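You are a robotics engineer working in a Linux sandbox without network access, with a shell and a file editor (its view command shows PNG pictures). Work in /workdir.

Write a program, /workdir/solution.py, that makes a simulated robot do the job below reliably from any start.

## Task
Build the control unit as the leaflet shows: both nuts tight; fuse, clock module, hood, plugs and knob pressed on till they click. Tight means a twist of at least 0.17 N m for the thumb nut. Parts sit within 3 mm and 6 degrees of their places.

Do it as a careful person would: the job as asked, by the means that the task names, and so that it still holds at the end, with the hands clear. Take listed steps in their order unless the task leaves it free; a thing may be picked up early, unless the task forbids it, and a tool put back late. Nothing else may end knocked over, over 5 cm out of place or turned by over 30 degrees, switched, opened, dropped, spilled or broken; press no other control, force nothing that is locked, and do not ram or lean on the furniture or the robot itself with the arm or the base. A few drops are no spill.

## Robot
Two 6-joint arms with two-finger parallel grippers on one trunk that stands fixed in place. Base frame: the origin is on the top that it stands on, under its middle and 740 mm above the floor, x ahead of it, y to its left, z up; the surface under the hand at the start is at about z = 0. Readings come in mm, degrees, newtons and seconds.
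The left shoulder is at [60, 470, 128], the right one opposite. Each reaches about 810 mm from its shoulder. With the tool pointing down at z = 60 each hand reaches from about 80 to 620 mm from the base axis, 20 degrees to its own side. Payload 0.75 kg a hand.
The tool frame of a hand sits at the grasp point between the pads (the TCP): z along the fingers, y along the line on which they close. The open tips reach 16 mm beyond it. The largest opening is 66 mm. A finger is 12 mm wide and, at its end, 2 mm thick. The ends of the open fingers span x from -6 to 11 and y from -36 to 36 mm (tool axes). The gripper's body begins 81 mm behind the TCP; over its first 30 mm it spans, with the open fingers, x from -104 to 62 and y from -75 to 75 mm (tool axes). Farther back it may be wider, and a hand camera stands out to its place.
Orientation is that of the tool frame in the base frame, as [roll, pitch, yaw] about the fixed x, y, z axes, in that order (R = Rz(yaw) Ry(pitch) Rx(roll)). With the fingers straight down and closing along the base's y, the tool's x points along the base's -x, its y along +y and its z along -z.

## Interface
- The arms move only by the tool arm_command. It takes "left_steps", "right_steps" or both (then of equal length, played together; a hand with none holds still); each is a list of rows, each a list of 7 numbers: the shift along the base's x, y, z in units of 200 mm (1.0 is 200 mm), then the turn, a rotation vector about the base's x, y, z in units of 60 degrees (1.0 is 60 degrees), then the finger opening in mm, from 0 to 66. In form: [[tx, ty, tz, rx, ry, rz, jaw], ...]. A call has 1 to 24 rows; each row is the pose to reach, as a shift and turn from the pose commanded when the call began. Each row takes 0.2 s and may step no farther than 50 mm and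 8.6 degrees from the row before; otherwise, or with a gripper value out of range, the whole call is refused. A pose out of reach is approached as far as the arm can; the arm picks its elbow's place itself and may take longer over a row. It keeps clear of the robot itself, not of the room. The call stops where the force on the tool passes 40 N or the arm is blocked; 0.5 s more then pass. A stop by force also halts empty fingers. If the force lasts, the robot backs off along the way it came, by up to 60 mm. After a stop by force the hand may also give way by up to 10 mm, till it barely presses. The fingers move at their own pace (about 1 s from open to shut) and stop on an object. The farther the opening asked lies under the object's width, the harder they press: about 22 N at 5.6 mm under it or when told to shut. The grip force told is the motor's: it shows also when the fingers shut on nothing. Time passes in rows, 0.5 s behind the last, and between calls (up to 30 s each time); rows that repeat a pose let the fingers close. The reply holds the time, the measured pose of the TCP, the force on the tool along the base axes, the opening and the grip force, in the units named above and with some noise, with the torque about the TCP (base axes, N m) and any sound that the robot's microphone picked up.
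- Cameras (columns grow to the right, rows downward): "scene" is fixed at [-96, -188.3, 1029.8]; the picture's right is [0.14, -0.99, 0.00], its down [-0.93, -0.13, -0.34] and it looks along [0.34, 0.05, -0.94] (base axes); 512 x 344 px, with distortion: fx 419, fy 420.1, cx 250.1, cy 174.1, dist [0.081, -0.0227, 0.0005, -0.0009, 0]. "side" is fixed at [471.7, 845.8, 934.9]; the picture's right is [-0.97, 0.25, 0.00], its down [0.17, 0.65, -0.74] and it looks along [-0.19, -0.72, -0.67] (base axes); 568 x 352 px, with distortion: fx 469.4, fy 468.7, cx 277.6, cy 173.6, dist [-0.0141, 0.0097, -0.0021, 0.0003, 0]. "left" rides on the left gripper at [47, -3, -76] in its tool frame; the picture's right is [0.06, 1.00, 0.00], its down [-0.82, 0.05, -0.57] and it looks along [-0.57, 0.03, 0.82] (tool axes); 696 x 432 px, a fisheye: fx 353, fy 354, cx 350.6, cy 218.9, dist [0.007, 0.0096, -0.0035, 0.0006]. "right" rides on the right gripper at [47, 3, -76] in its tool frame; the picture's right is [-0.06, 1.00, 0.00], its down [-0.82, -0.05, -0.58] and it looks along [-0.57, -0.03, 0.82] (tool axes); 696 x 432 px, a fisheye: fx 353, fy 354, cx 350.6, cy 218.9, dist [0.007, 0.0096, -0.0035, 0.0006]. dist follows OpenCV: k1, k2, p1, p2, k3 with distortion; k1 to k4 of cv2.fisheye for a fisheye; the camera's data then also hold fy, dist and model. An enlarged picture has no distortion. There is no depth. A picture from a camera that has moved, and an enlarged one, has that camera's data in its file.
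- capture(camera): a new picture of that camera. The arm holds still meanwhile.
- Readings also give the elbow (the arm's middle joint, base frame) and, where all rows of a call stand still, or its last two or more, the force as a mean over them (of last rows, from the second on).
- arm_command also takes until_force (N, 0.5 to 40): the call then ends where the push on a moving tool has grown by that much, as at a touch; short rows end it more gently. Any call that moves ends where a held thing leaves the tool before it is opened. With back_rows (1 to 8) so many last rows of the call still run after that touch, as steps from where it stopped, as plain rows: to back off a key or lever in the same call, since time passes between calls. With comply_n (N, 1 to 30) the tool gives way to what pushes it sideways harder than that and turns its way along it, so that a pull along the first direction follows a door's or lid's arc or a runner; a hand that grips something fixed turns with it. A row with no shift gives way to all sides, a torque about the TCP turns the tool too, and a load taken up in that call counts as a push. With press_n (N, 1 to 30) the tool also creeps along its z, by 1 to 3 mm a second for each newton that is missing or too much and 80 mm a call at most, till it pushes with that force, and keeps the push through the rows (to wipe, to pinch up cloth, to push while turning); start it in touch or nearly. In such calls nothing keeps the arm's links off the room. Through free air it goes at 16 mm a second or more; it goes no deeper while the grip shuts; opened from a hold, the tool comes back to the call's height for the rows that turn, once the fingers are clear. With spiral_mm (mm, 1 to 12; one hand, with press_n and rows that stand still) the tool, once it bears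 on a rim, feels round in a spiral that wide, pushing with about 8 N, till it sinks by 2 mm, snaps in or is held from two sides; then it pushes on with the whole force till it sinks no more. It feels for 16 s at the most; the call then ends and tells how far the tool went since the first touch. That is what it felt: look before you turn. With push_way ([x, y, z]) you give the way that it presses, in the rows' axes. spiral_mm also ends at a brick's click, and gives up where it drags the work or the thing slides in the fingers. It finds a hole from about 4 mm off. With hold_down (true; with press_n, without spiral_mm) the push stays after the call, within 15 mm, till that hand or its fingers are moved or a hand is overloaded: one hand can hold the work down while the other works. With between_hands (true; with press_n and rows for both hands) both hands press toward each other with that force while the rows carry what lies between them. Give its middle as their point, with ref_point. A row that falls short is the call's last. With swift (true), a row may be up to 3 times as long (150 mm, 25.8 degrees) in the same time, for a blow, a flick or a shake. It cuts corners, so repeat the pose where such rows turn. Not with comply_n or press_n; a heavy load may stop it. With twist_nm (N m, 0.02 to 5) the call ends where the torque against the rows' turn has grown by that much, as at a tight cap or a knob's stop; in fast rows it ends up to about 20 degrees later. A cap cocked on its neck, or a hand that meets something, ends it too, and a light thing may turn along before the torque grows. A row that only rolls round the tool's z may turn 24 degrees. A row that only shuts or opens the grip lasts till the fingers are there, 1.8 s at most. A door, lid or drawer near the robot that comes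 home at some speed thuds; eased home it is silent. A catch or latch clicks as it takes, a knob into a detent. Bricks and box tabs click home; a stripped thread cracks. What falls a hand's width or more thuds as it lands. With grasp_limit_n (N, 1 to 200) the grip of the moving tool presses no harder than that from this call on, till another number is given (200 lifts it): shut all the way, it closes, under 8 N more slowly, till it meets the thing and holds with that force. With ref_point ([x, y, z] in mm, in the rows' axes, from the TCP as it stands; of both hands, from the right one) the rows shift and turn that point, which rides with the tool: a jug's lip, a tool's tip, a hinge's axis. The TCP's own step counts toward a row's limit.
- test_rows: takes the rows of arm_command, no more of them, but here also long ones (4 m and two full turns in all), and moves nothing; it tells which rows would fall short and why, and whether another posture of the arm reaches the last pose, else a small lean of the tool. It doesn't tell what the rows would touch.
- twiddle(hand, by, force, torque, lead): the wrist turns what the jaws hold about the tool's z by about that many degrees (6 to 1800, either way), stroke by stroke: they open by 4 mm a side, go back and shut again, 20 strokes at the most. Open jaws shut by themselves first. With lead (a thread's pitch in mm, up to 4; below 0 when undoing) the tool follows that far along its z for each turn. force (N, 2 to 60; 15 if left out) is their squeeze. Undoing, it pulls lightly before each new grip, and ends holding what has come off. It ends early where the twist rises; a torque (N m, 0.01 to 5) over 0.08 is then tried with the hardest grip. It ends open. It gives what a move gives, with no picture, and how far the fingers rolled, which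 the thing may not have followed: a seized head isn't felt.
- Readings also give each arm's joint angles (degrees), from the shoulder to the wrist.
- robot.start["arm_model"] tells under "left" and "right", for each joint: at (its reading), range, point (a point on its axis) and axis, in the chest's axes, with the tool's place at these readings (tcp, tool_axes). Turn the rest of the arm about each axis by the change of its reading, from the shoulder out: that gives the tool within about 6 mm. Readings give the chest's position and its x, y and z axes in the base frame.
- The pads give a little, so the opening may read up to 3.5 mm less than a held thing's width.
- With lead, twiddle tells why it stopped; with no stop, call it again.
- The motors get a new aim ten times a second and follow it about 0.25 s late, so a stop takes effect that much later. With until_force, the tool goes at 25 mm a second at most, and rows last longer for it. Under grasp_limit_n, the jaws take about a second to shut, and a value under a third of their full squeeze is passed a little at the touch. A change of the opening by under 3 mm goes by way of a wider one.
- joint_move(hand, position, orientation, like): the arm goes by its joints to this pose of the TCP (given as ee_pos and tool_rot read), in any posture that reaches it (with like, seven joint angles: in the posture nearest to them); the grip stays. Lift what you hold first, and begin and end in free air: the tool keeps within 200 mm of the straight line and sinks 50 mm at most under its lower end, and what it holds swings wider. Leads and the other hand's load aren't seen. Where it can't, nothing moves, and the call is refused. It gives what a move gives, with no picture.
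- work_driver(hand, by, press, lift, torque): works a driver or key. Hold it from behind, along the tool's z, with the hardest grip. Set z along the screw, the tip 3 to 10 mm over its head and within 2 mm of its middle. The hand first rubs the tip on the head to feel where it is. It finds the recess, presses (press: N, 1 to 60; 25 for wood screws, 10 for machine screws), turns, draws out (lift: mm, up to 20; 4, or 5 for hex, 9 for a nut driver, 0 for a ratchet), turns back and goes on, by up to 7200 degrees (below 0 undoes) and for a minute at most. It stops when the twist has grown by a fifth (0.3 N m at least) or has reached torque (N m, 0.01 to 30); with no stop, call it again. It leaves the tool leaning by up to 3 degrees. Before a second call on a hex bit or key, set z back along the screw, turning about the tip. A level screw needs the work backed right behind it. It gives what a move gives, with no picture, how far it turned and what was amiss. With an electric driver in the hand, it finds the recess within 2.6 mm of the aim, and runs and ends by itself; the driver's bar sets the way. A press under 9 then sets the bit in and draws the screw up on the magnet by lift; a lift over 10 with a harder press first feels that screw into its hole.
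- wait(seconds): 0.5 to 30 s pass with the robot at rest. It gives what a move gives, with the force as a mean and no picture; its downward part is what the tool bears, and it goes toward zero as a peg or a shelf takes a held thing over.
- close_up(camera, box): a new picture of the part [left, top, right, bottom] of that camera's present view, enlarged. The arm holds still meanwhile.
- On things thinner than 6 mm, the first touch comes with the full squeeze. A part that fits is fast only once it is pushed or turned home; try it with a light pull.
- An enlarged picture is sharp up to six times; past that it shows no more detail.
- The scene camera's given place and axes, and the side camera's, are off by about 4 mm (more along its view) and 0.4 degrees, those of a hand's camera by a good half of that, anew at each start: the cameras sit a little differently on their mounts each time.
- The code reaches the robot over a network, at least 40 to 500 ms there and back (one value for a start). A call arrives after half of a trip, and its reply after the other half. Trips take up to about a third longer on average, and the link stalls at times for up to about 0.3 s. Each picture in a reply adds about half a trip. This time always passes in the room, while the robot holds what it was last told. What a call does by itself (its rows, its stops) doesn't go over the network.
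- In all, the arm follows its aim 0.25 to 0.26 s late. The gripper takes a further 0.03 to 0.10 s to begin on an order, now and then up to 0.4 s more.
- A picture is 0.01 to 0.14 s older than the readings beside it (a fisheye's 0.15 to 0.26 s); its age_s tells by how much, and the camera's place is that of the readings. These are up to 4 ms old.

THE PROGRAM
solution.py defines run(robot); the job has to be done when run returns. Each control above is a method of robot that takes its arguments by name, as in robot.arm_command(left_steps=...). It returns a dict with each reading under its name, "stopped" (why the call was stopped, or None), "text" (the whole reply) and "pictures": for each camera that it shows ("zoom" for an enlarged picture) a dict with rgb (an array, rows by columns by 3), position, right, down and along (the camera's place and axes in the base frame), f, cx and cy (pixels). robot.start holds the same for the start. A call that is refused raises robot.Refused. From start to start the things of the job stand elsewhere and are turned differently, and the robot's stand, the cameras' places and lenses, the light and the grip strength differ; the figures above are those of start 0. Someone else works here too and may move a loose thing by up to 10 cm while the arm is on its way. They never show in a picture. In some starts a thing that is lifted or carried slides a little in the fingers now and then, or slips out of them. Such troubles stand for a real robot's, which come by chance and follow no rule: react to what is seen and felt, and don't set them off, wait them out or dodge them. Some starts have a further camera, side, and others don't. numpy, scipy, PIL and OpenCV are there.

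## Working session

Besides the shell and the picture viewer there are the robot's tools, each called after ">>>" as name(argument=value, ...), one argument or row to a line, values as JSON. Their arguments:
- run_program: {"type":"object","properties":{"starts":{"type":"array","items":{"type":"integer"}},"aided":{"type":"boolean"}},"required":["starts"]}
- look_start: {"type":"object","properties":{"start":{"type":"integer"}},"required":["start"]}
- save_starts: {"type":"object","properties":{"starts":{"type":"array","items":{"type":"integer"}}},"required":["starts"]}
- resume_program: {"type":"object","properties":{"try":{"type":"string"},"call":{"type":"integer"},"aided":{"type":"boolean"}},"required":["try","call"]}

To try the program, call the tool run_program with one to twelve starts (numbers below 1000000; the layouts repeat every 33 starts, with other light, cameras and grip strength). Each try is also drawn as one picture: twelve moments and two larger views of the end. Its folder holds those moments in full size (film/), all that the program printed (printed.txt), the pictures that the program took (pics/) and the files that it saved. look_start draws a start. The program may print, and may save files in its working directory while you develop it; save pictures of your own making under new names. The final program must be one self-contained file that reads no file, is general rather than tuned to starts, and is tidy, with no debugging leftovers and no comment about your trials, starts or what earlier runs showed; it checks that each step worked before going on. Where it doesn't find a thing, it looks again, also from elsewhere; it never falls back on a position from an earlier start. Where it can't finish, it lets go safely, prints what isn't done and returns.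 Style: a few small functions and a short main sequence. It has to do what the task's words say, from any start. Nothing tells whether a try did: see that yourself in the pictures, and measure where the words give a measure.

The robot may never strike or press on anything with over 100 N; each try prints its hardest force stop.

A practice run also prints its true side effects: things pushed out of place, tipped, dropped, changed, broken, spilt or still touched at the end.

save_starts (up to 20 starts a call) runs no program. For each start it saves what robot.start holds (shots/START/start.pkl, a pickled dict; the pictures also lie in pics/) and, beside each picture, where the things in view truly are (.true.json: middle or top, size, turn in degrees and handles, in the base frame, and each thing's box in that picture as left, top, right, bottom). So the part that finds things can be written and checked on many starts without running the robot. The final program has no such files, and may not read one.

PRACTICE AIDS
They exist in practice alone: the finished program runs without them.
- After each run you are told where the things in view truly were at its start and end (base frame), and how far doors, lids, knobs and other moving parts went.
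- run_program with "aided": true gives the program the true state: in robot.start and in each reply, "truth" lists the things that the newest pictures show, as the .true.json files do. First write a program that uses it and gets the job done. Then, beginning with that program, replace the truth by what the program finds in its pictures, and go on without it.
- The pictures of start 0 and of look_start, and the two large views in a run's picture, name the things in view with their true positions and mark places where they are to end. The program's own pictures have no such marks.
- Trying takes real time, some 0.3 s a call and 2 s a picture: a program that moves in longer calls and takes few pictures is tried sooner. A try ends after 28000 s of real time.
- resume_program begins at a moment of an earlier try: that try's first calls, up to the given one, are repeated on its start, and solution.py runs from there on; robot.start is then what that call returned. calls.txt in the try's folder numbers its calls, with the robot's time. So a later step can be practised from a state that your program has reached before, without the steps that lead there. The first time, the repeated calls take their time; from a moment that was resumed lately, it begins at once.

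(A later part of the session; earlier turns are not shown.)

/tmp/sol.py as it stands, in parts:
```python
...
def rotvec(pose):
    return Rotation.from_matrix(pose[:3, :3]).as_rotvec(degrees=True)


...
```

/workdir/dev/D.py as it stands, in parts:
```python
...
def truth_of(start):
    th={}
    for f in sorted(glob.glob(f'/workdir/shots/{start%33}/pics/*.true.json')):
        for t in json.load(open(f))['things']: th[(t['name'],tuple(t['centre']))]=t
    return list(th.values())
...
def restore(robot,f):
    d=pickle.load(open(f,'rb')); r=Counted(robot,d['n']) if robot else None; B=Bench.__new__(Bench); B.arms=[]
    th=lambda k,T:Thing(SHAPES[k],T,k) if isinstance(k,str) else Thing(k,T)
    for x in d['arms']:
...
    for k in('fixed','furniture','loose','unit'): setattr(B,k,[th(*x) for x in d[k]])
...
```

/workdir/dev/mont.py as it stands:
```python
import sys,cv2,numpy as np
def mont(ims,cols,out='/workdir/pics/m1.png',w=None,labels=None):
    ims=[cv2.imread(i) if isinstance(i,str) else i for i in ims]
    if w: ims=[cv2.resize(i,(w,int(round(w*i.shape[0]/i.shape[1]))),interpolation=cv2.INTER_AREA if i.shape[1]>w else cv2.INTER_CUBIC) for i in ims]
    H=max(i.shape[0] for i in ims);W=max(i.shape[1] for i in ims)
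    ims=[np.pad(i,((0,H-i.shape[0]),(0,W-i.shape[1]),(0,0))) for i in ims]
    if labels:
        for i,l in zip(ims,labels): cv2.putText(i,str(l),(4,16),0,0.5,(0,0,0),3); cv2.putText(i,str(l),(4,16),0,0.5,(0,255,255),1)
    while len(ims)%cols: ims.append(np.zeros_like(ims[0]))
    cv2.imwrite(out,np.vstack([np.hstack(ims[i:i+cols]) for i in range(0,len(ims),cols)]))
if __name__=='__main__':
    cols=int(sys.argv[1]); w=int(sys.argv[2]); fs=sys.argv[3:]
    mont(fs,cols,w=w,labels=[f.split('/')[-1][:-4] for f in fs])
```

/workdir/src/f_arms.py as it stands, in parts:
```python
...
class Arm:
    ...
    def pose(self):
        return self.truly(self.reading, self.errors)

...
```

```bash
cd /workdir && cat src/k_handling.py src/l_nuts.py src/m_main.py
```

```text
# ---------------------------------------------------------------- picking up and setting down

def pick(bench, thing, grasp):
    """Takes a loose part, after a last look at it from just above."""
    arm, cover = grasp.arm, bench.things(thing)
    bench.go(arm, raised(thing.pose @ grasp.pose, 35), grasp.opening)
    views = [arm.close_up(thing.corners, 1.5)]
    fitted, = fit([thing], views, 4, cover, (3, 3, 0.1, 0.3, 0.3, 0.01 if thing.kind in ROUND else 3))
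    log('hover', gap(thing.pose, fitted.pose), outline(fitted, views, cover), 'tilt', angle(-(thing.pose @ grasp.pose)[:3, 2], Z), grasp.pose[:3, 3], pic=(views[0], [fitted]))  #DBG
    if outline(fitted, views, cover) < 0.52:
        bench.doubted.append(thing)
        raise Trouble(f'the {thing.kind} is not where it was')
    tool = fitted.pose @ grasp.pose
    arm.slide(raised(tool, 20), speed=80)
    arm.creep(tool, 2)
    arm.bear(tool[2, 3] + 0.3, 5, 3)
    arm.ease()
    arm.grip(0)
    log('shut', gap(tool, arm.pose), arm.read('opening'), grasp.width)  #DBG
    if abs(arm.read('opening') - grasp.width + 1) > 3:
        raise Trouble(f'the fingers missed the {thing.kind}')
    arm.held = thing.at(shift(*(inverse(arm.pose) @ tool)[:3, 3] * [1, 0, 1]) @ inverse(grasp.pose))
    arm.origin = fitted.pose
    bench.loose.remove(thing)
    arm.slide(raised(arm.pose, 20), speed=50)


def look_in_hand(arm, points=()):
    """Sees how the held part sits in the fingers, in a picture that also takes in the points."""
    view = arm.close_up(np.vstack([apply(arm.pose, arm.held.corners), *points]), 1.4)
    expected, found = view.cover.pop(), []
    for pitch, slid in itertools.product((0, -12, 12, -24, 24), (0, 5)):
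        start = expected.at(view.tool @ shift(*PAD + Z * slid) @ turn(Y * pitch) @ shift(*-PAD) @ arm.held.pose)
        thing, = fit([start], [view], 4 if start.shape.small else 8, spread=(2, 0.7, 1.5, 2, 6, 2), axes=view.tool)
        found.append((outline(thing, [view]) * (0.9 if found else 1), thing))
        if found[0][0] > 0.6:
            break
    score, thing = max(found, key=lambda pair: pair[0])
    log('in hand', gap(inverse(view.tool) @ expected.pose @ shift(*expected.shape.centre), inverse(view.tool) @ thing.pose @ shift(*thing.shape.centre)), *[q for q, _ in found], arm.read('opening'), pic=(view, [thing]))  #DBG
    if score < 0.4 or arm.read('opening') < 2:
        raise Trouble(f'the {thing.kind} is not in the fingers as it was')
    arm.held = thing.at(inverse(view.tool) @ thing.pose)
    view.cover.append(thing)
    return view


def let_go(arm):
    """Opens the fingers a little and rises."""
    arm.ease()
    arm.held = None
    arm.grip(arm.read('opening') + 8)
    arm.slide(raised(arm.pose, 25), speed=60)


def set_down(bench, arm, pose):
    thing, tool = arm.held.at(pose), pose @ inverse(arm.held.pose)
    bench.go(arm, raised(tool, 25))
    arm.creep(raised(tool, 5), 2)
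    arm.bear(tool[2, 3] - 1.5, 4.5, 4)
    log('down', gap(tool, arm.pose))  #DBG
    let_go(arm)
    bench.loose.append(thing)
    return thing


def fetch(bench, kind, place):
    """Picks up such a part, setting it down and grasping it anew till it is held so that it can be mounted.

    Gives the arm, and the place turned as the part will sit there.
    """
    parts = [thing for thing in bench.loose if thing.kind == kind]
    if not parts:
        raise Trouble(f'no {kind} is to be seen')
    thing, goal = parts[bench.failures // 2 % len(parts)], bench.base.pose @ place
    for _ in range(5):
        thing = bench.examine(thing, goal)
        move = bench.plan(thing, goal)
        if not move:
            raise Trouble(f'there is no way to grasp the {kind}')
        grasp, pose, final = move
        pick(bench, thing, grasp)
        if final:
            return grasp.arm, inverse(bench.base.pose) @ pose
        thing = set_down(bench, grasp.arm, pose)
    raise Trouble(f'the {kind} could not be turned upright')


def free_hand(bench):
    """Lays what the working hand holds on a free spot, or else back where it was."""
    arm = bench.busy
    if arm and arm.held and arm.read('opening') > 2:
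        lift(arm)
        thing, width = arm.held.at(arm.pose @ arm.held.pose), arm.read('opening')
        layings = bench.layings(thing, [Grasp(arm, inverse(arm.held.pose), width, width, 0)], bench.relief())
        set_down(bench, arm, next(layings, (None, arm.origin))[1])
    elif arm and (arm.held or arm.jaw == 0):
        let_go(arm)


# ---------------------------------------------------------------- mounting

CLICKING = ('fuse', 'clock module', 'hood', 'green plug', 'orange plug', 'knob')


def guide_for(bench, kind):
    """That piece of the unit which guides such a part, and what may hide it."""
    if bench.top.kind == 'hood':
        display = [thing for thing in bench.unit if 'board' in thing.kind][-1]
        return Thing(SHAPES['terminals'], display.pose), bench.unit[bench.unit.index(bench.top) + 1:]
    guide = bench.top if kind in CLICKING and kind != 'hood' else bench.base
    return guide, [thing for thing in bench.unit if thing is not guide]


def line_up(bench, arm, place, entry):
    """Brings the held part over its place and measures both; gives the tool's pose with the part at home."""
    tool, small = bench.base.pose @ place @ inverse(arm.held.pose), arm.held.shape.small
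    corners, whole = apply(tool, arm.held.corners), np.vstack([thing.corners for thing in bench.unit])
    height = entry + 22 if small else max(entry + 22, whole[:, 2].max() - corners[:, 2].min() + 12)
    aside = tool[:3, 1] * [1, 1, 0] * (40 if small else 45 + 1.2 * arm.held.shape.size[2])
    beside = [perch(arm, shift(*way * aside) @ perch(arm, raised(tool, height))) for way in (1, -1)]
    bench.go(arm, handiest(arm, np.array(beside), arm.angles(tool)))
    views = [arm.close_up(whole)]
    arm.slide(perch(arm, raised(tool, height)))
    if arm.pose[2, 3] > tool[2, 3] + height + 8:
        arm.slide(raised(tool, height), speed=100)
    views.append(look_in_hand(arm, [corners]))
    bench.track(views)
    guide, cover = guide_for(bench, arm.held.kind)
    fitted, = fit([guide], views, 1.5, cover, (0.5, 0.5, 0.1, 0.1, 0.1, 0.3))
    log('guide', gap(guide.pose, fitted.pose), outline(fitted, views, cover))  #DBG
    return fitted.pose @ inverse(guide.pose) @ bench.base.pose @ place @ inverse(arm.held.pose)


def close_in(arm, tool):
    """Creeps down to the pose, starting anew till the tool ends right on it."""
    for attempt in range(5):
        if attempt or angle(arm.pose[:3, 2], tool[:3, 2]) > 1.5:
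            height = max(arm.pose[2, 3] - tool[2, 3], 18)
            arm.take_bearings()
            arm.slide(raised(tool, height + 14), speed=80)
            arm.slide(raised(tool, height), speed=80)
        miss = arm.creep(tool, 4)
        log(' close in', miss, gap(tool, arm.pose))  #DBG
        if miss < 0.7 + 0.1 * attempt:
            return


def thread_on(bench, arm, place, entry):
    """Gets the held part into its guide, trying anew where it meets the rim; gives the tool's height at home."""
    kind, clicks = arm.held.kind, arm.clicks
    for attempt in range(6):
        aside = shift(*turn(Z * 90 * attempt)[:3, 0] * 0.8 * (attempt > 1))
        tool = line_up(bench, arm, place, entry)
        home = tool @ arm.held.pose
        close_in(arm, aside @ raised(tool, entry + 2))
        arm.bear(tool[2, 3] + entry - 4.5, 13 if kind in CLICKING else 7, 6.5)
        if arm.clicks > clicks:
            return tool[2, 3]
        look_in_hand(arm)
        ends = np.outer([-0.35, 0.35], X * arm.held.shape.size)
        misses = apply(arm.pose @ arm.held.pose, ends) - apply(home, ends)
        log('probe', gap(home, arm.pose @ arm.held.pose), entry - misses[:, 2], arm.read('contact_force'))  #DBG
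        if misses[:, 2].min() > entry + 6:
            raise Trouble(f'something is in the way of the {kind}')
        if misses[:, 2].max() < entry - 1.7 and np.linalg.norm(misses[:, :2].mean(0)) < 3:
            return (home @ inverse(arm.held.pose))[2, 3]
        arm.ease()
        arm.slide(raised(arm.pose, 20), speed=50)
    raise Trouble(f'the {kind} does not go in')


def mount(bench, kind, place, entry):
    """Fetches such a part, lowers it to its place, presses it there if it is one that clicks, and lets go."""
    arm, place = fetch(bench, kind, place)
    clicks = arm.clicks
    height = thread_on(bench, arm, place, entry)
    if kind in CLICKING:
        if arm.clicks == clicks:
            arm.bear(height - 6, 22)
        arm.bear(height - 6, 14, 3)
    else:
        arm.bear(height + 0.5, 7, 14)
    log('home', arm.pose[2, 3] - height, arm.read('contact_force'))  #DBG
    if 'board' in kind and arm.pose[2, 3] > height + 8:
        raise Trouble(f'the {kind} jams')
    let_go(arm)


def press(bench, point):
    """Presses on a point with the shut fingertips till something clicks."""
    arm, relief = bench.arms_for(point)[0], bench.relief()
    poses = [tool_pose(point, heading) @ shift(-PAD[0], 0, -15.5) for heading in range(0, 360, 15)]
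    poses = [pose for pose in poses if relief.clears(apply(raised(pose, 9), hand_points(0, 0)), 1)] or poses
    tool = handiest(arm, np.array(poses), arm.wanted)
    bench.go(arm, raised(tool, 22), 0)
    close_in(arm, raised(tool, 3))
    arm.bear(tool[2, 3] - 14, 24)
    arm.ease()
    arm.slide(raised(arm.pose, 20), speed=50)


def inspect(bench, kind, place, entry):
    """Looks at a place on the unit; gives how high above it such a part stands, or None. One that is amiss counts as loose."""
    part = Thing(SHAPES[kind], bench.base.pose @ place, kind)
    arm = bench.busy or bench.arms_for(part.centre)[0]
    views = bench.look(arm, apply(part.pose, part.shape.centre + (part.shape.corners - part.shape.centre) * (3 if part.shape.small else 1)))
    bench.track(views, part)
    home = bench.base.pose @ place
    starts = [part.at(raised(home, height)) for height in ([0, entry / 2, entry] if entry < 15 else [0])]
    found = [fit(fit([start], views, 4, bench.unit), views, 2, bench.unit)[0] for start in starts]
    seen_part = max(found, key=lambda thing: agreement(thing, views, bench.unit))
    miss = gap(home, seen_part.pose)
    log('placed', miss, outline(seen_part, views, bench.unit), agreement(seen_part, views, bench.unit), pic=(views[0], [seen_part, *bench.unit]))  #DBG
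    if outline(seen_part, views, bench.unit) < 0.4 or agreement(seen_part, views, bench.unit) < 0.18:
        return None
    askew = max(angle(seen_part.pose[:3, 2], home[:3, 2]), abs(miss[5]) * (kind not in ROUND))
    if np.linalg.norm((seen_part.centre - part.at(home).centre)[:2]) < 2.7 and askew < (15 if part.shape.small else 4):
        return miss[2]
    bench.loose = [seen_part] + [thing for thing in bench.loose if np.linalg.norm(thing.centre - seen_part.centre) > 12]


# ---------------------------------------------------------------- tightening a nut

TIGHT = 0.3  # N m; well above what is asked, for the reading holds some friction
NUT_OPENING, NUT_REACH = 33, 520


def draw_near(bench):
    """Slides the unit a little if a post stands so far out that no hand could turn a nut on it."""
    def reach(pose):
        return np.min([arm.reach(apply(pose, np.c_[POSTS, [0, 0]])) for arm in bench.arms], axis=0).max()

    def clear(step, spare):
        return all(around.clears(apply(nudged(start, share * step), swept), spare) for share in (0.5, 1))

    start, arm = levelled(bench.base.pose), bench.arms_for(bench.base.centre)[0]
    if reach(start) < NUT_REACH:
        return
    relief, around = bench.relief(), Relief(bench.fixed + bench.furniture + bench.loose)
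    grips = [tool_pose((x, 0, 17), heading) for x in (0, -35, 35, -70, 70) for heading in (0, 180)]
    grips = np.array([grip for grip in grips if relief.clears(apply(start @ grip, hand_points(66, 66)), 2)])
    if not len(grips):
        return
    grip = inverse(start) @ handiest(arm, start @ grips, arm.wanted, abs(grips[:, 0, 3]) / 15)
    swept = np.vstack([apply(grip, hand_points(66, 66)), bench.base.shape.edges.points + Z])
    steps = [np.array([x, y, 0, 0, 0, spin]) for x, y in itertools.product(range(-40, 41, 8), repeat=2)
             for spin in range(-20, 21, 10) if np.hypot(x, y) < 43]
    steps = sorted([step for step in steps if reach(nudged(start, step)) < reach(start) - 8],
                   key=lambda step: max(reach(nudged(start, step)), NUT_REACH - 20) + np.linalg.norm(step) / 5)
    step = next((step for spare, count in [(20, 30), (4, None)] for step in steps[:count] if clear(step, spare)), None)
    log('draw near', reach(start), step, grip[:3, 3], reach(nudged(start, step)) if step is not None else 0)  #DBG
    if step is None:
        return
    bench.track(bench.look(arm, bench.base.corners, start @ grip))
    tool, goal = bench.base.pose @ grip, nudged(bench.base.pose, step)
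    bench.go(arm, raised(tool, 25))
    arm.creep(tool, 3)
    arm.grip(0)
    log('shut', gap(tool, arm.pose), arm.read('opening'))  #DBG
    if arm.read('opening') < 52:
        raise Trouble('the fingers missed the base')
    arm.slide(raised(goal @ grip, 3), speed=20)
    arm.bear(tool[2, 3] - 1, 5, 3)
    let_go(arm)
    bench.unit = carried(bench.unit, bench.base.pose, goal)


def stroke_at(bench, arm, pose):
    """The upright tool round a nut at this pose, rolled right back, and how far it has room to roll from there."""
    tool, relief = shift(*pose[:2, 3], pose[2, 3] + 21) @ DOWN, bench.relief()
    rolls = np.arange(-165, 166, 15)
    poses = tool @ turn(np.outer(rolls - arm.angles(tool)[5], Z))
    free = [relief.clears(apply(pose, hand_points(NUT_OPENING, 24)), 2) for pose in poses]
    first, last = max(((i, j) for i, j in itertools.combinations(range(len(rolls)), 2) if all(free[i:j + 1])),
                      key=lambda pair: pair[1] - pair[0], default=(0, 6))
    return poses[first], rolls[last] - rolls[first]


def turn_nut(arm, stroke, nearly_home):
    """One stroke; tells whether the nut is tight. Near its seat the hand presses down, lest the base turn along."""
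    height, start = arm.pose[2, 3], arm.wanted[5]
    if not nearly_home:
        arm.sink(3, 0)
        arm.roll(stroke, 20, twist_nm=0.1)
        log(' rolled', arm.wanted[5] - start, arm.pose[2, 3] - height, arm.read('contact_force'), '%.3f' % arm.twist)  #DBG
        return False
    arm.bear(height - 3, 14, 3)
    log(' pressed', arm.pose[2, 3] - height, arm.read('contact_force'), '%.3f' % arm.twist)  #DBG
    seated = arm.roll(stroke - 15, 5, twist_nm=0.08)
    log(' crept', arm.wanted[5] - start, arm.pose[2, 3] - height, arm.read('contact_force'), '%.3f' % arm.twist)  #DBG
    if seated:
        arm.bear(height - 3.5, 14, 3)
        for _ in range(6):
            arm.roll(3, 1.5)
            log('  tighten', arm.wanted[5] - start, arm.pose[2, 3] - height, arm.read('contact_force'), '%.3f' % arm.twist)  #DBG
            if arm.twist > TIGHT:
                return True
    return False


def screw_down(bench, place, height):
    """Runs a nut down its post from that height and tightens it, finding it anew before each stroke."""
    arm = bench.arms_for((bench.base.pose @ place)[:3, 3])[0]
    nut = Thing(SHAPES['nut'], raised(bench.base.pose @ place, height), 'nut')
    bench.go(arm, raised(stroke_at(bench, arm, nut.pose)[0], 22), NUT_OPENING)
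    views = [arm.close_up(bench.top.corners)]
    for _ in range(40):
        bench.track(views, nut)
        nut, = fit([nut.at(raised(bench.base.pose @ place, height))], views, 3, bench.unit, (0.5, 0.5, 2, 1, 1, 0.01))
        if outline(nut, views, bench.unit) < 0.45:
            raise Trouble('the nut is not on its post')
        height = gap(bench.base.pose @ place, nut.pose)[2]
        bench.threaded |= height < 3
        tool, stroke = stroke_at(bench, arm, nut.pose)
        log('nut', stroke, gap(bench.base.pose @ place, nut.pose), outline(nut, views, bench.unit), truth(arm), pic=(views[-1], [nut]))  #DBG
        arm.slide(raised(tool, 17), speed=60)
        arm.creep(tool, 3)
        arm.bear(tool[2, 3], 6, 3)
        arm.grip(0)
        log(' grip', gap(tool, arm.pose), arm.read('opening'), arm.read('contact_force'), '%.3f' % arm.twist)  #DBG
        tight = turn_nut(arm, stroke, height < stroke / 330)
        arm.ease()
        arm.grip(NUT_OPENING)
        arm.slide(raised(arm.pose, 30), speed=80)
        if tight:
            return
        views = []
        for share in (0.5, 1):
            arm.roll(share * (arm.angles(tool)[5] - arm.wanted[5]), 23)
            views.append(arm.close_up(apply(nut.pose, nut.shape.corners * 2.5)))
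    raise Trouble('the nut does not get tight')


# ---------------------------------------------------------------- the job

# The leaflet's steps: the part, its place in the axes of the base, and how high above that it enters its guide.
STEPS = [
    ('supply board', (0, 0, 15), 57), ('fuse', (8, 3, 17.4), 7),
    *[('spacer', (*post, 16.6), 55.4) for post in POSTS], ('logic board', (0, 0, 38.6), 33.4), ('clock module', (4, 3, 41.4), 6.8),
    *[('spacer', (*post, 40.2), 31.8) for post in POSTS], ('display board', (0, 0, 62.2), 9.8),
    *[('nut', (*post, 63.8), 8.2) for post in POSTS], ('hood', (0, 0, 6.6), 5),
    ('green plug', (-15, 14, 71.8), 10.3), ('orange plug', (19, 14, 71.8), 10.3), ('knob', (19, -11, 84.2), 10),
]
ATTEMPTS = 6


def install(bench, steps, clicks):
    """Does the first of the steps, or what is left to do of it, and sees that the part sits at its place."""
    def clicked():
        return kind in CLICKING and bench.clicks > clicks

    kinds = [step[0] for step in steps]
    kind, place, entry = kinds[0], shift(*steps[0][1]), steps[0][2]
    height = inspect(bench, kind, place, entry) if bench.failures else None
    if height is None and not clicked() and not bench.threaded:
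        if bench.failures and sum(thing.kind == kind for thing in bench.loose) < kinds.count(kind):
            bench.loose += bench.strays(kind)
        if 'nut' in kinds and not bench.failures:
            draw_near(bench)
        mount(bench, kind, place, entry)
        height = None if clicked() else inspect(bench, kind, place, entry)
    if height is not None and kind in CLICKING and not clicked():
        press(bench, apply(raised(bench.base.pose @ place, height), [0, 2.5 * (kind == 'hood'), SHAPES[kind].corners[:, 2].max()]))
        height = inspect(bench, kind, place, entry)
    if kind == 'nut' and (height is not None or bench.threaded):
        screw_down(bench, place, height or 0)
    elif not clicked() and (height is None or height > (1.5 if kind in CLICKING else 3.2)):
        raise Trouble(f'the {kind} is not home')
    bench.unit.append(Thing(SHAPES[kind], bench.base.pose @ place, kind))


def work_on(bench, steps):
    """Tries the first of the steps till it is done, with a new look at the whole bench after each failure."""
    clicks, bench.threaded = bench.clicks, False
    for bench.failures in range(ATTEMPTS):
        try:
            if bench.failures or not bench.loose:
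                free_hand(bench)
                bench.survey([step[0] for step in steps], shift(*steps[0][1]))
            install(bench, steps, clicks)
            return True
        except Exception as trouble:
            print(f'{steps[0][0]}: {trouble}')
            log('TROUBLE', f'{steps[0][0]}: {trouble}', '' if isinstance(trouble, Trouble) else 'CRASH ' + __import__('traceback').format_exc())  #DBG
            if bench.failures >= DEV_LIMIT: return False  #DBG
    return False


def run(robot):
    bench, steps = Bench(robot), list(STEPS)
    bench, steps = dev_start(bench, steps)  #DBG
    while steps and work_on(bench, steps):
        steps.pop(0)
        checkpoint(bench, len(STEPS) - len(steps))  #DBG
        if len(STEPS) - len(steps) >= DEV_UNTIL: break  #DBG
    try:
        free_hand(bench)
        bench.make_way()
    except Exception as trouble:
        print(trouble)
    print('Not done: ' + ', '.join(step[0] for step in steps) if steps else 'The control unit is built.')
```

```bash
cd /workdir && cat dev/x_rock.py dev/driver.py dev/resume.py dev/res.sh dev/build.py dev/D.py; ls runs | tail -20; ls runs/029_start18
```

```text
import sys; sys.path[:0]=['/workdir/dev']
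from D import *
import D,S
def run(robot):
    B=D.restore(robot,'/workdir/runs/028_start18/ck_1.pkl')
    th=[t for t in B.loose if t.kind=='fuse'][0]; goal=B.base.pose@shift(8,3,17.4)
    th=B.examine(th,goal); rel=B.relief(th)
    ways=[g for g in B.grasps(th,rel,2) if abs(g.width-18.7)<.1]; g=ways[0]; arm=g.arm
    B.go(arm,raised(th.pose@g.pose,35),g.opening); v=[arm.close_up(th.corners,1.5)]
    th,=fit([th],v,4,B.things(th),(3,3,.1,.3,.3,3)); tool=th.pose@g.pose
    arm.slide(raised(tool,20),speed=80); arm.creep(tool,2); arm.bear(tool[2,3]+.3,5,3); arm.ease(); arm.grip(0)
    def tell(tag):
        r=arm.ask('close_up',camera='left',box=[150,60,550,420]); 
        log(tag,gap(tool,arm.pose),arm.read('contact_force'),arm.read('torque'),arm.read('opening'),[ (t['centre'],t['yaw']) for t in r.get('truth',[]) if 'fuse' in t['name']])
        cv2.imwrite('x_%s.jpg'%tag,r['pictures']['zoom']['rgb'][...,::-1])
    tell('a'); pivot=th.pose@shift(0,0,7)
    for i,a in enumerate((10,-10,10,-10,0)):
        arm.slide(raised(pivot@turn(Y*a)@inverse(pivot)@tool,2+i*1.5),speed=60); tell('b%d'%i)
    arm.slide(raised(tool,20),speed=50); tell('c')
    cv2.imwrite('x_scene.jpg',arm.ask('capture',camera='scene')['pictures']['scene']['rgb'][...,::-1])
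import sys; sys.path[:0]=['/workdir/dev']
import D,S
def run(robot):
    S.DEV_LIMIT=3; S.DEV_UNTIL=15
    S.run(D.Counted(robot))
import sys; sys.path[:0]=['/workdir/dev']
import D,S
def run(robot):
    S.DEV_LIMIT=LIMIT; S.DEV_UNTIL=UNTIL; S.DEV_RESUME='/workdir/runs/CK'
    r=D.Counted(robot); r.start=D.FakeRobot(0).start
    S.run(r)
#!/bin/bash
# res.sh try checkpoint until limit
sed "s/=LIMIT/=${4:-1}/; s/=UNTIL/=$3/; s#runs/CK#runs/$1/ck_$2.pkl#" /workdir/dev/resume.py > /workdir/solution.py; grep "^checkpoint $2 " /workdir/runs/$1/log.txt
"""concatenates src/ into one file without the dev lines"""
import glob,re,sys,subprocess
text=''.join(open(f).read() for f in sorted(glob.glob('/workdir/src/[a-z]_*.py')))
text=''.join(l for l in text.splitlines(True) if not l.rstrip().endswith('#DBG'))
assert not re.search(r'\blog\(\'|heard\(|DEV_|truth|dump_views|checkpoint|\.dbg|dev_start|DBG',text)
out=sys.argv[1] if len(sys.argv)>1 else '/workdir/solution.py'
open(out,'w').write(text); compile(text,out,'exec'); print(len(text.splitlines()),'lines')
"""dev helpers"""
import pickle,json,glob,time
from S import *
def pack(v,**kw):
    d={k:x for k,x in v.__dict__.items() if k in('pose','focal','centre','dist','reading','jaw','mask')}
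    d['png']=cv2.imencode('.png',v.rgb)[1]; d['side']=v.arm.side if hasattr(v,'arm') else None; d.update(kw); return d
def unpack(d):
    v=View.__new__(View); v.__dict__.update(d); v.rgb=cv2.imdecode(d['png'],1); v.blurred={}; return v
def load(f): return [unpack(d) for d in pickle.load(open(f,'rb'))]
def dump(vs,f): pickle.dump(vs,open(f,'wb'))
def truth_of(start):
    th={}
    for f in sorted(glob.glob(f'/workdir/shots/{start%33}/pics/*.true.json')):
        for t in json.load(open(f))['things']: th[(t['name'],tuple(t['centre']))]=t
    return list(th.values())
import os
def start_no(): return int(os.getcwd().split('start')[-1].split('_')[0])
def quick_arms(robot):
    arms=[Arm(robot,s) for s in ('left','right')]
    for a,e in zip(arms,pickle.load(open(f'/workdir/data/errors{start_no()}.pkl','rb'))): a.errors=e
    sv=load(f'/workdir/data/survey{start_no()}.pkl'); dress(sv,sv)
    for a in arms: a.grey=[v.arm.grey for v in sv if v.side==a.side][0]
    return arms

class FakeArm: pass
def dress(vs,survey):
    """gives loaded views their arm's grey and fingers"""
    G=np.stack(np.meshgrid(np.arange(450,50,-8.),np.arange(300,-500,-8.),[0],indexing='ij'),-1).reshape(-1,3)
    arms={}
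    for side in ('left','right'):
        a=arms[side]=FakeArm(); a.side=side; px=[]
        for v in survey:
            if v.side!=side: continue
            uv=v.pixels(G[v.shows(G)&(unit(v.pose[:3,3]-G)[...,2]>0.62)]).astype(int); uv=uv[v.mask[uv[:,1],uv[:,0]]>0]; px.append(v.rgb[uv[:,1],uv[:,0]])
        a.grey=np.median(np.vstack(px),axis=0)
    for v in vs:
        v.arm=arms[v.side]; s=1 if v.side=='right' else -1
        M=shift(47,2.8*s,-75.8); M[:3,:3]=Rotation.from_matrix(np.array([[-.06*s,1,0],[-.82,-.05*s,-.575],[-.57,-.035*s,.82]]).T).as_matrix()
        v.cover=[Thing(Solid(hand(v.jaw+5,v.jaw-5).blocks[4:]),v.pose@inverse(M))]
    return vs
def kind_of(t):
    n=t['name']
    if 'plug' in n: return 'green plug' if t['size'][0]>22 else 'orange plug'
    return {'control unit base':'base','control unit hood':'hood','thumb nut':'nut','control knob':'knob','blade fuse':'fuse'}.get(n,n)
def overlay(v,items,gain=1.0):
    im=(np.clip(v.rgb/v.arm.grey*0.5*gain,0,1)**0.75*255).astype(np.uint8)[...,::-1].copy()
    for t in items:
        sp,P=seen(t,t.shape.edges,v,items,5000)
        for p in v.pixels(P): cv2.circle(im,(int(p[0]*16),int(p[1]*16)),16,(255,0,255),-1,cv2.LINE_AA,4)
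    return im
def true_things(s):
    return [Thing(SHAPES[k],T,k) for k,q,T,t in pickle.load(open(f'/workdir/data/true{s}.pkl','rb'))]
def save_ov(v,items,name): cv2.imwrite(name+'.jpg',overlay(v,items))
class FakeRobot:
    def __init__(s,n): s.start=pickle.load(open(f'/workdir/shots/{n}/start.pkl','rb'))
def quick_bench(robot,n=None):
    n=start_no() if n is None else n
    B=Bench(robot); sv=load(f'/workdir/data/survey{n}.pkl'); dress(sv,sv)
    for a,e in zip(B.arms,pickle.load(open(f'/workdir/data/errors{n}.pkl','rb'))):
        a.errors=e; a.grey=[v.arm.grey for v in sv if v.side==a.side][0]
    B.arms[1].edge=bench_edge([v for v in sv if v.side=="right"])
    W=true_things(n); B.unit=[t for t in W if t.kind=='base']; B.loose=[t for t in W if t.kind!='base']; B.loose=[settled(t,Relief([Thing(SHAPES[k],T,k) for k,T in pickle.load(open(f'/workdir/data/found{n}.pkl','rb')) if k in FURNITURE])) for t in B.loose]; B.views=sv
    F=[Thing(SHAPES[k],T,k) for k,T in pickle.load(open(f'/workdir/data/found{n}.pkl','rb'))]
    B.furniture=[t for t in F if t.kind in FURNITURE]; B.fixed+=leaflets(pickle.load(open(f'/workdir/data/cloud{n}.pkl','rb')))
    return B

class Counted:
    """counts the calls, for checkpoints"""
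    def __init__(s,robot,n=0): s.robot,s.n,s.start,s.Refused=robot,n,robot.start,robot.Refused
    def __getattr__(s,name):
        def f(**kw): s.n+=1; return getattr(s.robot,name)(**kw)
        return f
def checkpoint(B,tag):
    r=B.arms[0].robot; strip=lambda ts:[(t.kind or t.shape,t.pose) for t in ts]
    d=dict(n=r.n,arms=[{k:(v if k!='held' or v is None else strip([v])[0]) for k,v in a.__dict__.items() if k!='robot'} for a in B.arms],busy=B.busy and B.busy.side,**{k:strip(getattr(B,k)) for k in('fixed','furniture','loose','unit')})
    for a in d['arms']: a['reply']={k:v for k,v in a['reply'].items() if k!='pictures'}
    dump(d,'ck_%s.pkl'%tag); log('checkpoint',tag,'call',r.n,'clock',max(a.reply['clock'] for a in B.arms))
def restore(robot,f):
    d=pickle.load(open(f,'rb')); r=Counted(robot,d['n']) if robot else None; B=Bench.__new__(Bench); B.arms=[]
    th=lambda k,T:Thing(SHAPES[k],T,k) if isinstance(k,str) else Thing(k,T)
    for x in d['arms']:
        a=Arm.__new__(Arm); a.edge,a.push=-638,0; a.__dict__.update(x); a.robot=r; a.held=a.held and th(*a.held); B.arms.append(a)
    for k in('fixed','furniture','loose','unit'): setattr(B,k,[th(*x) for x in d[k]])
    B.random,B.failures=np.random.default_rng(0),0; B.doubted=[]; B.threaded=False; B.busy={a.side:a for a in B.arms}.get(d['busy']); return B
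023_start5
023_start7
023_start8
024_start0
024_start2
025_start0
025_start1
026_start11
027_start11
028_start12
028_start13
028_start14
028_start15
028_start16
028_start17
028_start18
028_start19
028_start2
028_start5
029_start18
calls.txt
film
film.png
log.txt
p001_examine.jpg
pics
printed.txt
solution.py
x_a.jpg
x_b0.jpg
x_b1.jpg
x_b2.jpg
x_b3.jpg
x_b4.jpg
x_c.jpg
x_scene.jpg
```

```bash
cd /workdir && cat runs/029_start18/log.txt | cut -c1-220 | head -60
```

```text
examine left [ 0.2 -0.5  0.1 -0.4  0.8 -0.1] tilt 0.91 0.73 0.73 o 0.85 [-0.  -0.   0.2] [p1]
  creep [  0.   -1.4 -19.3   0.1  -0.1  -0.2] [ 1.1 -0.9]
  creep [-0.1 -1.  -9.7  0.1 -0.1 -0.3] [ 0.7 -0.7]
  creep [-0.7 -0.2  0.5  0.1 -0.1 -0.5] [-0.3 -0.6]
a [-0.6  0.2 -1.1  0.3 -0.1  0.5] [0.6, 0.3, 5.3] [-0.01, 0.09, -0.01] 18.00 [([297.0, 180.0, 17.0], 179.0)]
b0 [-3.2  0.4 -0.5  0.1 -9.4  0.4] [3.6, -6.3, -3.7] [-0.01, 0.22, 0.02] 18.50 [([297.0, 180.0, 18.0], 179.0)]
b1 [ 1.6 -0.3  3.6 -0.1  9.8 -0.1] [-4.7, 3.8, -4.0] [0.07, -0.2, 0.09] 18.30 [([297.0, 180.0, 20.0], 180.0)]
b2 [-3.1  0.5  3.3  0.2 -9.5 -0.5] [2.8, -6.1, -5.4] [0.05, 0.12, -0.01] 18.50 [([297.0, 180.0, 18.0], 180.0)]
b3 [ 1.6 -0.9  6.5  0.2  9.8  0.5] [-5.6, 5.5, -3.7] [0.05, -0.13, 0.06] 18.30 [([297.0, 179.0, 19.0], -180.0)]
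b4 [ 1.4  0.   7.9 -0.1  0.1 -0.2] [3.7, -6.5, -5.4] [0.02, 0.09, -0.11] 17.90 [([299.0, 180.0, 19.0], 180.0)]
c [ 1.   0.7 19.2  0.2 -0.2  0.1] [-0.2, -0.3, -8.1] [-0.02, -0.07, 0.0] 17.90 [([299.0, 181.0, 31.0], 180.0)]
```

```bash
cd /workdir && python3 dev/mont.py 2 700 runs/029_start18/p001_examine.jpg runs/029_start18/x_a.jpg runs/029_start18/x_c.jpg runs/029_start18/x_scene.jpg; python3 - <<'E'
import sys; sys.path[:0]=['/workdir/dev']
from D import *
import D
np.set_printoptions(precision=1,suppress=True)
B=D.restore(None,'runs/028_start18/ck_1.pkl')
for t in B.furniture+B.loose+B.unit: print(t.kind,t.centre,rotvec(t.pose))
for a in B.arms: print(a.side,a.shoulder,a.pose[:3,3])
for n in range(20):
    print(n,[(t['centre'],t.get('size'),t['yaw']) for t in truth_of(n) if 'fuse' in t['name']][:1])
E
```

```text
tray [312.6 143.    6.8] [ 0.3  0.4 -0.3]
foam [323.7 286.2  23.3] [0.7 0.4 0.3]
 [285.  421.5  20. ] [0. 0. 0.]
rack [ 277.6 -264.9    5.9] [ -0.6   0.4 163.6]
hood [ 354.2 -496.4   40.2] [  0.2  -0.3 -89.9]
logic board [ 352.7 -287.2   20.3] [  -0.2   -0.6 -106.4]
display board [ 145.2 -149.9   21.5] [-16.9   2.7 -13.6]
spacer [297.1  52.5   7. ] [89.9 -3.5 -3.5]
nut [143.9 180.3   6.2] [0.  0.  0.3]
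nut [460.9   7.5   6.3] [-0.   0.  -0.8]
spacer [370.9 248.7  10.8] [ 0.   0.  -0.6]
spacer [395.9  -8.5  11. ] [-0.   0.   2.7]
green plug [388.  -60.7  13. ] [-0.   0.  59.1]
clock module [347.2  -7.8   9.2] [ 0.   0.  39.8]
spacer [505.9 191.1  10.7] [-0.   0.  -0.4]
orange plug [273.2  -4.7  13. ] [ 0.   0.  32.6]
knob [299.  -86.    8.1] [ 0.   0.  57.4]
fuse [296.  181.6  16.5] [  0.   0. 180.]
base [155.2 -11.6  34.3] [  -0.1   -0.4 -155.6]
supply board [155.2 -11.6  22.1] [  -0.1   -0.4 -155.6]
left [ 60.  470.  127.9] [298.5 381.5 233.3]
right [  60.  -470.   127.9] [165.4 -53.7 140.6]
0 [([346.0, -143.0, 3.0], [19.0, 5.0, 19.0], 115.0)]
1 [([318.0, 172.0, 3.0], [19.0, 5.0, 19.0], -27.0)]
2 [([178.0, 9.0, 3.0], [19.0, 5.0, 19.0], -153.0)]
3 [([466.0, 23.0, 3.0], [19.0, 5.0, 19.0], -106.0)]
4 [([156.0, 33.0, 3.0], [19.0, 5.0, 19.0], 70.0)]
5 [([174.0, -50.0, 3.0], [19.0, 5.0, 19.0], -113.0)]
6 [([302.0, 69.0, 3.0], [19.0, 5.0, 19.0], -163.0)]
7 [([414.0, -70.0, 3.0], [19.0, 5.0, 19.0], 48.0)]
8 [([112.0, -57.0, 3.0], [19.0, 5.0, 19.0], -7.0)]
9 [([301.0, 28.0, 3.0], [19.0, 5.0, 19.0], -50.0)]
10 [([149.0, 39.0, 3.0], [19.0, 5.0, 19.0], -126.0)]
11 [([419.0, 221.0, 3.0], [19.0, 5.0, 19.0], 150.0)]
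12 [([408.0, -184.0, 3.0], [19.0, 5.0, 19.0], 115.0)]
13 [([110.0, 212.0, 3.0], [19.0, 5.0, 19.0], -39.0)]
14 [([176.0, 124.0, 3.0], [19.0, 5.0, 19.0], -147.0)]
15 [([445.0, -118.0, 3.0], [19.0, 5.0, 19.0], 93.0)]
16 [([262.0, 223.0, 3.0], [19.0, 5.0, 19.0], -60.0)]
17 [([195.0, -65.0, 3.0], [19.0, 5.0, 19.0], -67.0)]
18 [([297.0, 180.0, 17.0], [19.0, 5.0, 19.0], 179.0)]
19 [([190.0, -38.0, 3.0], [19.0, 5.0, 19.0], 8.0)]
```

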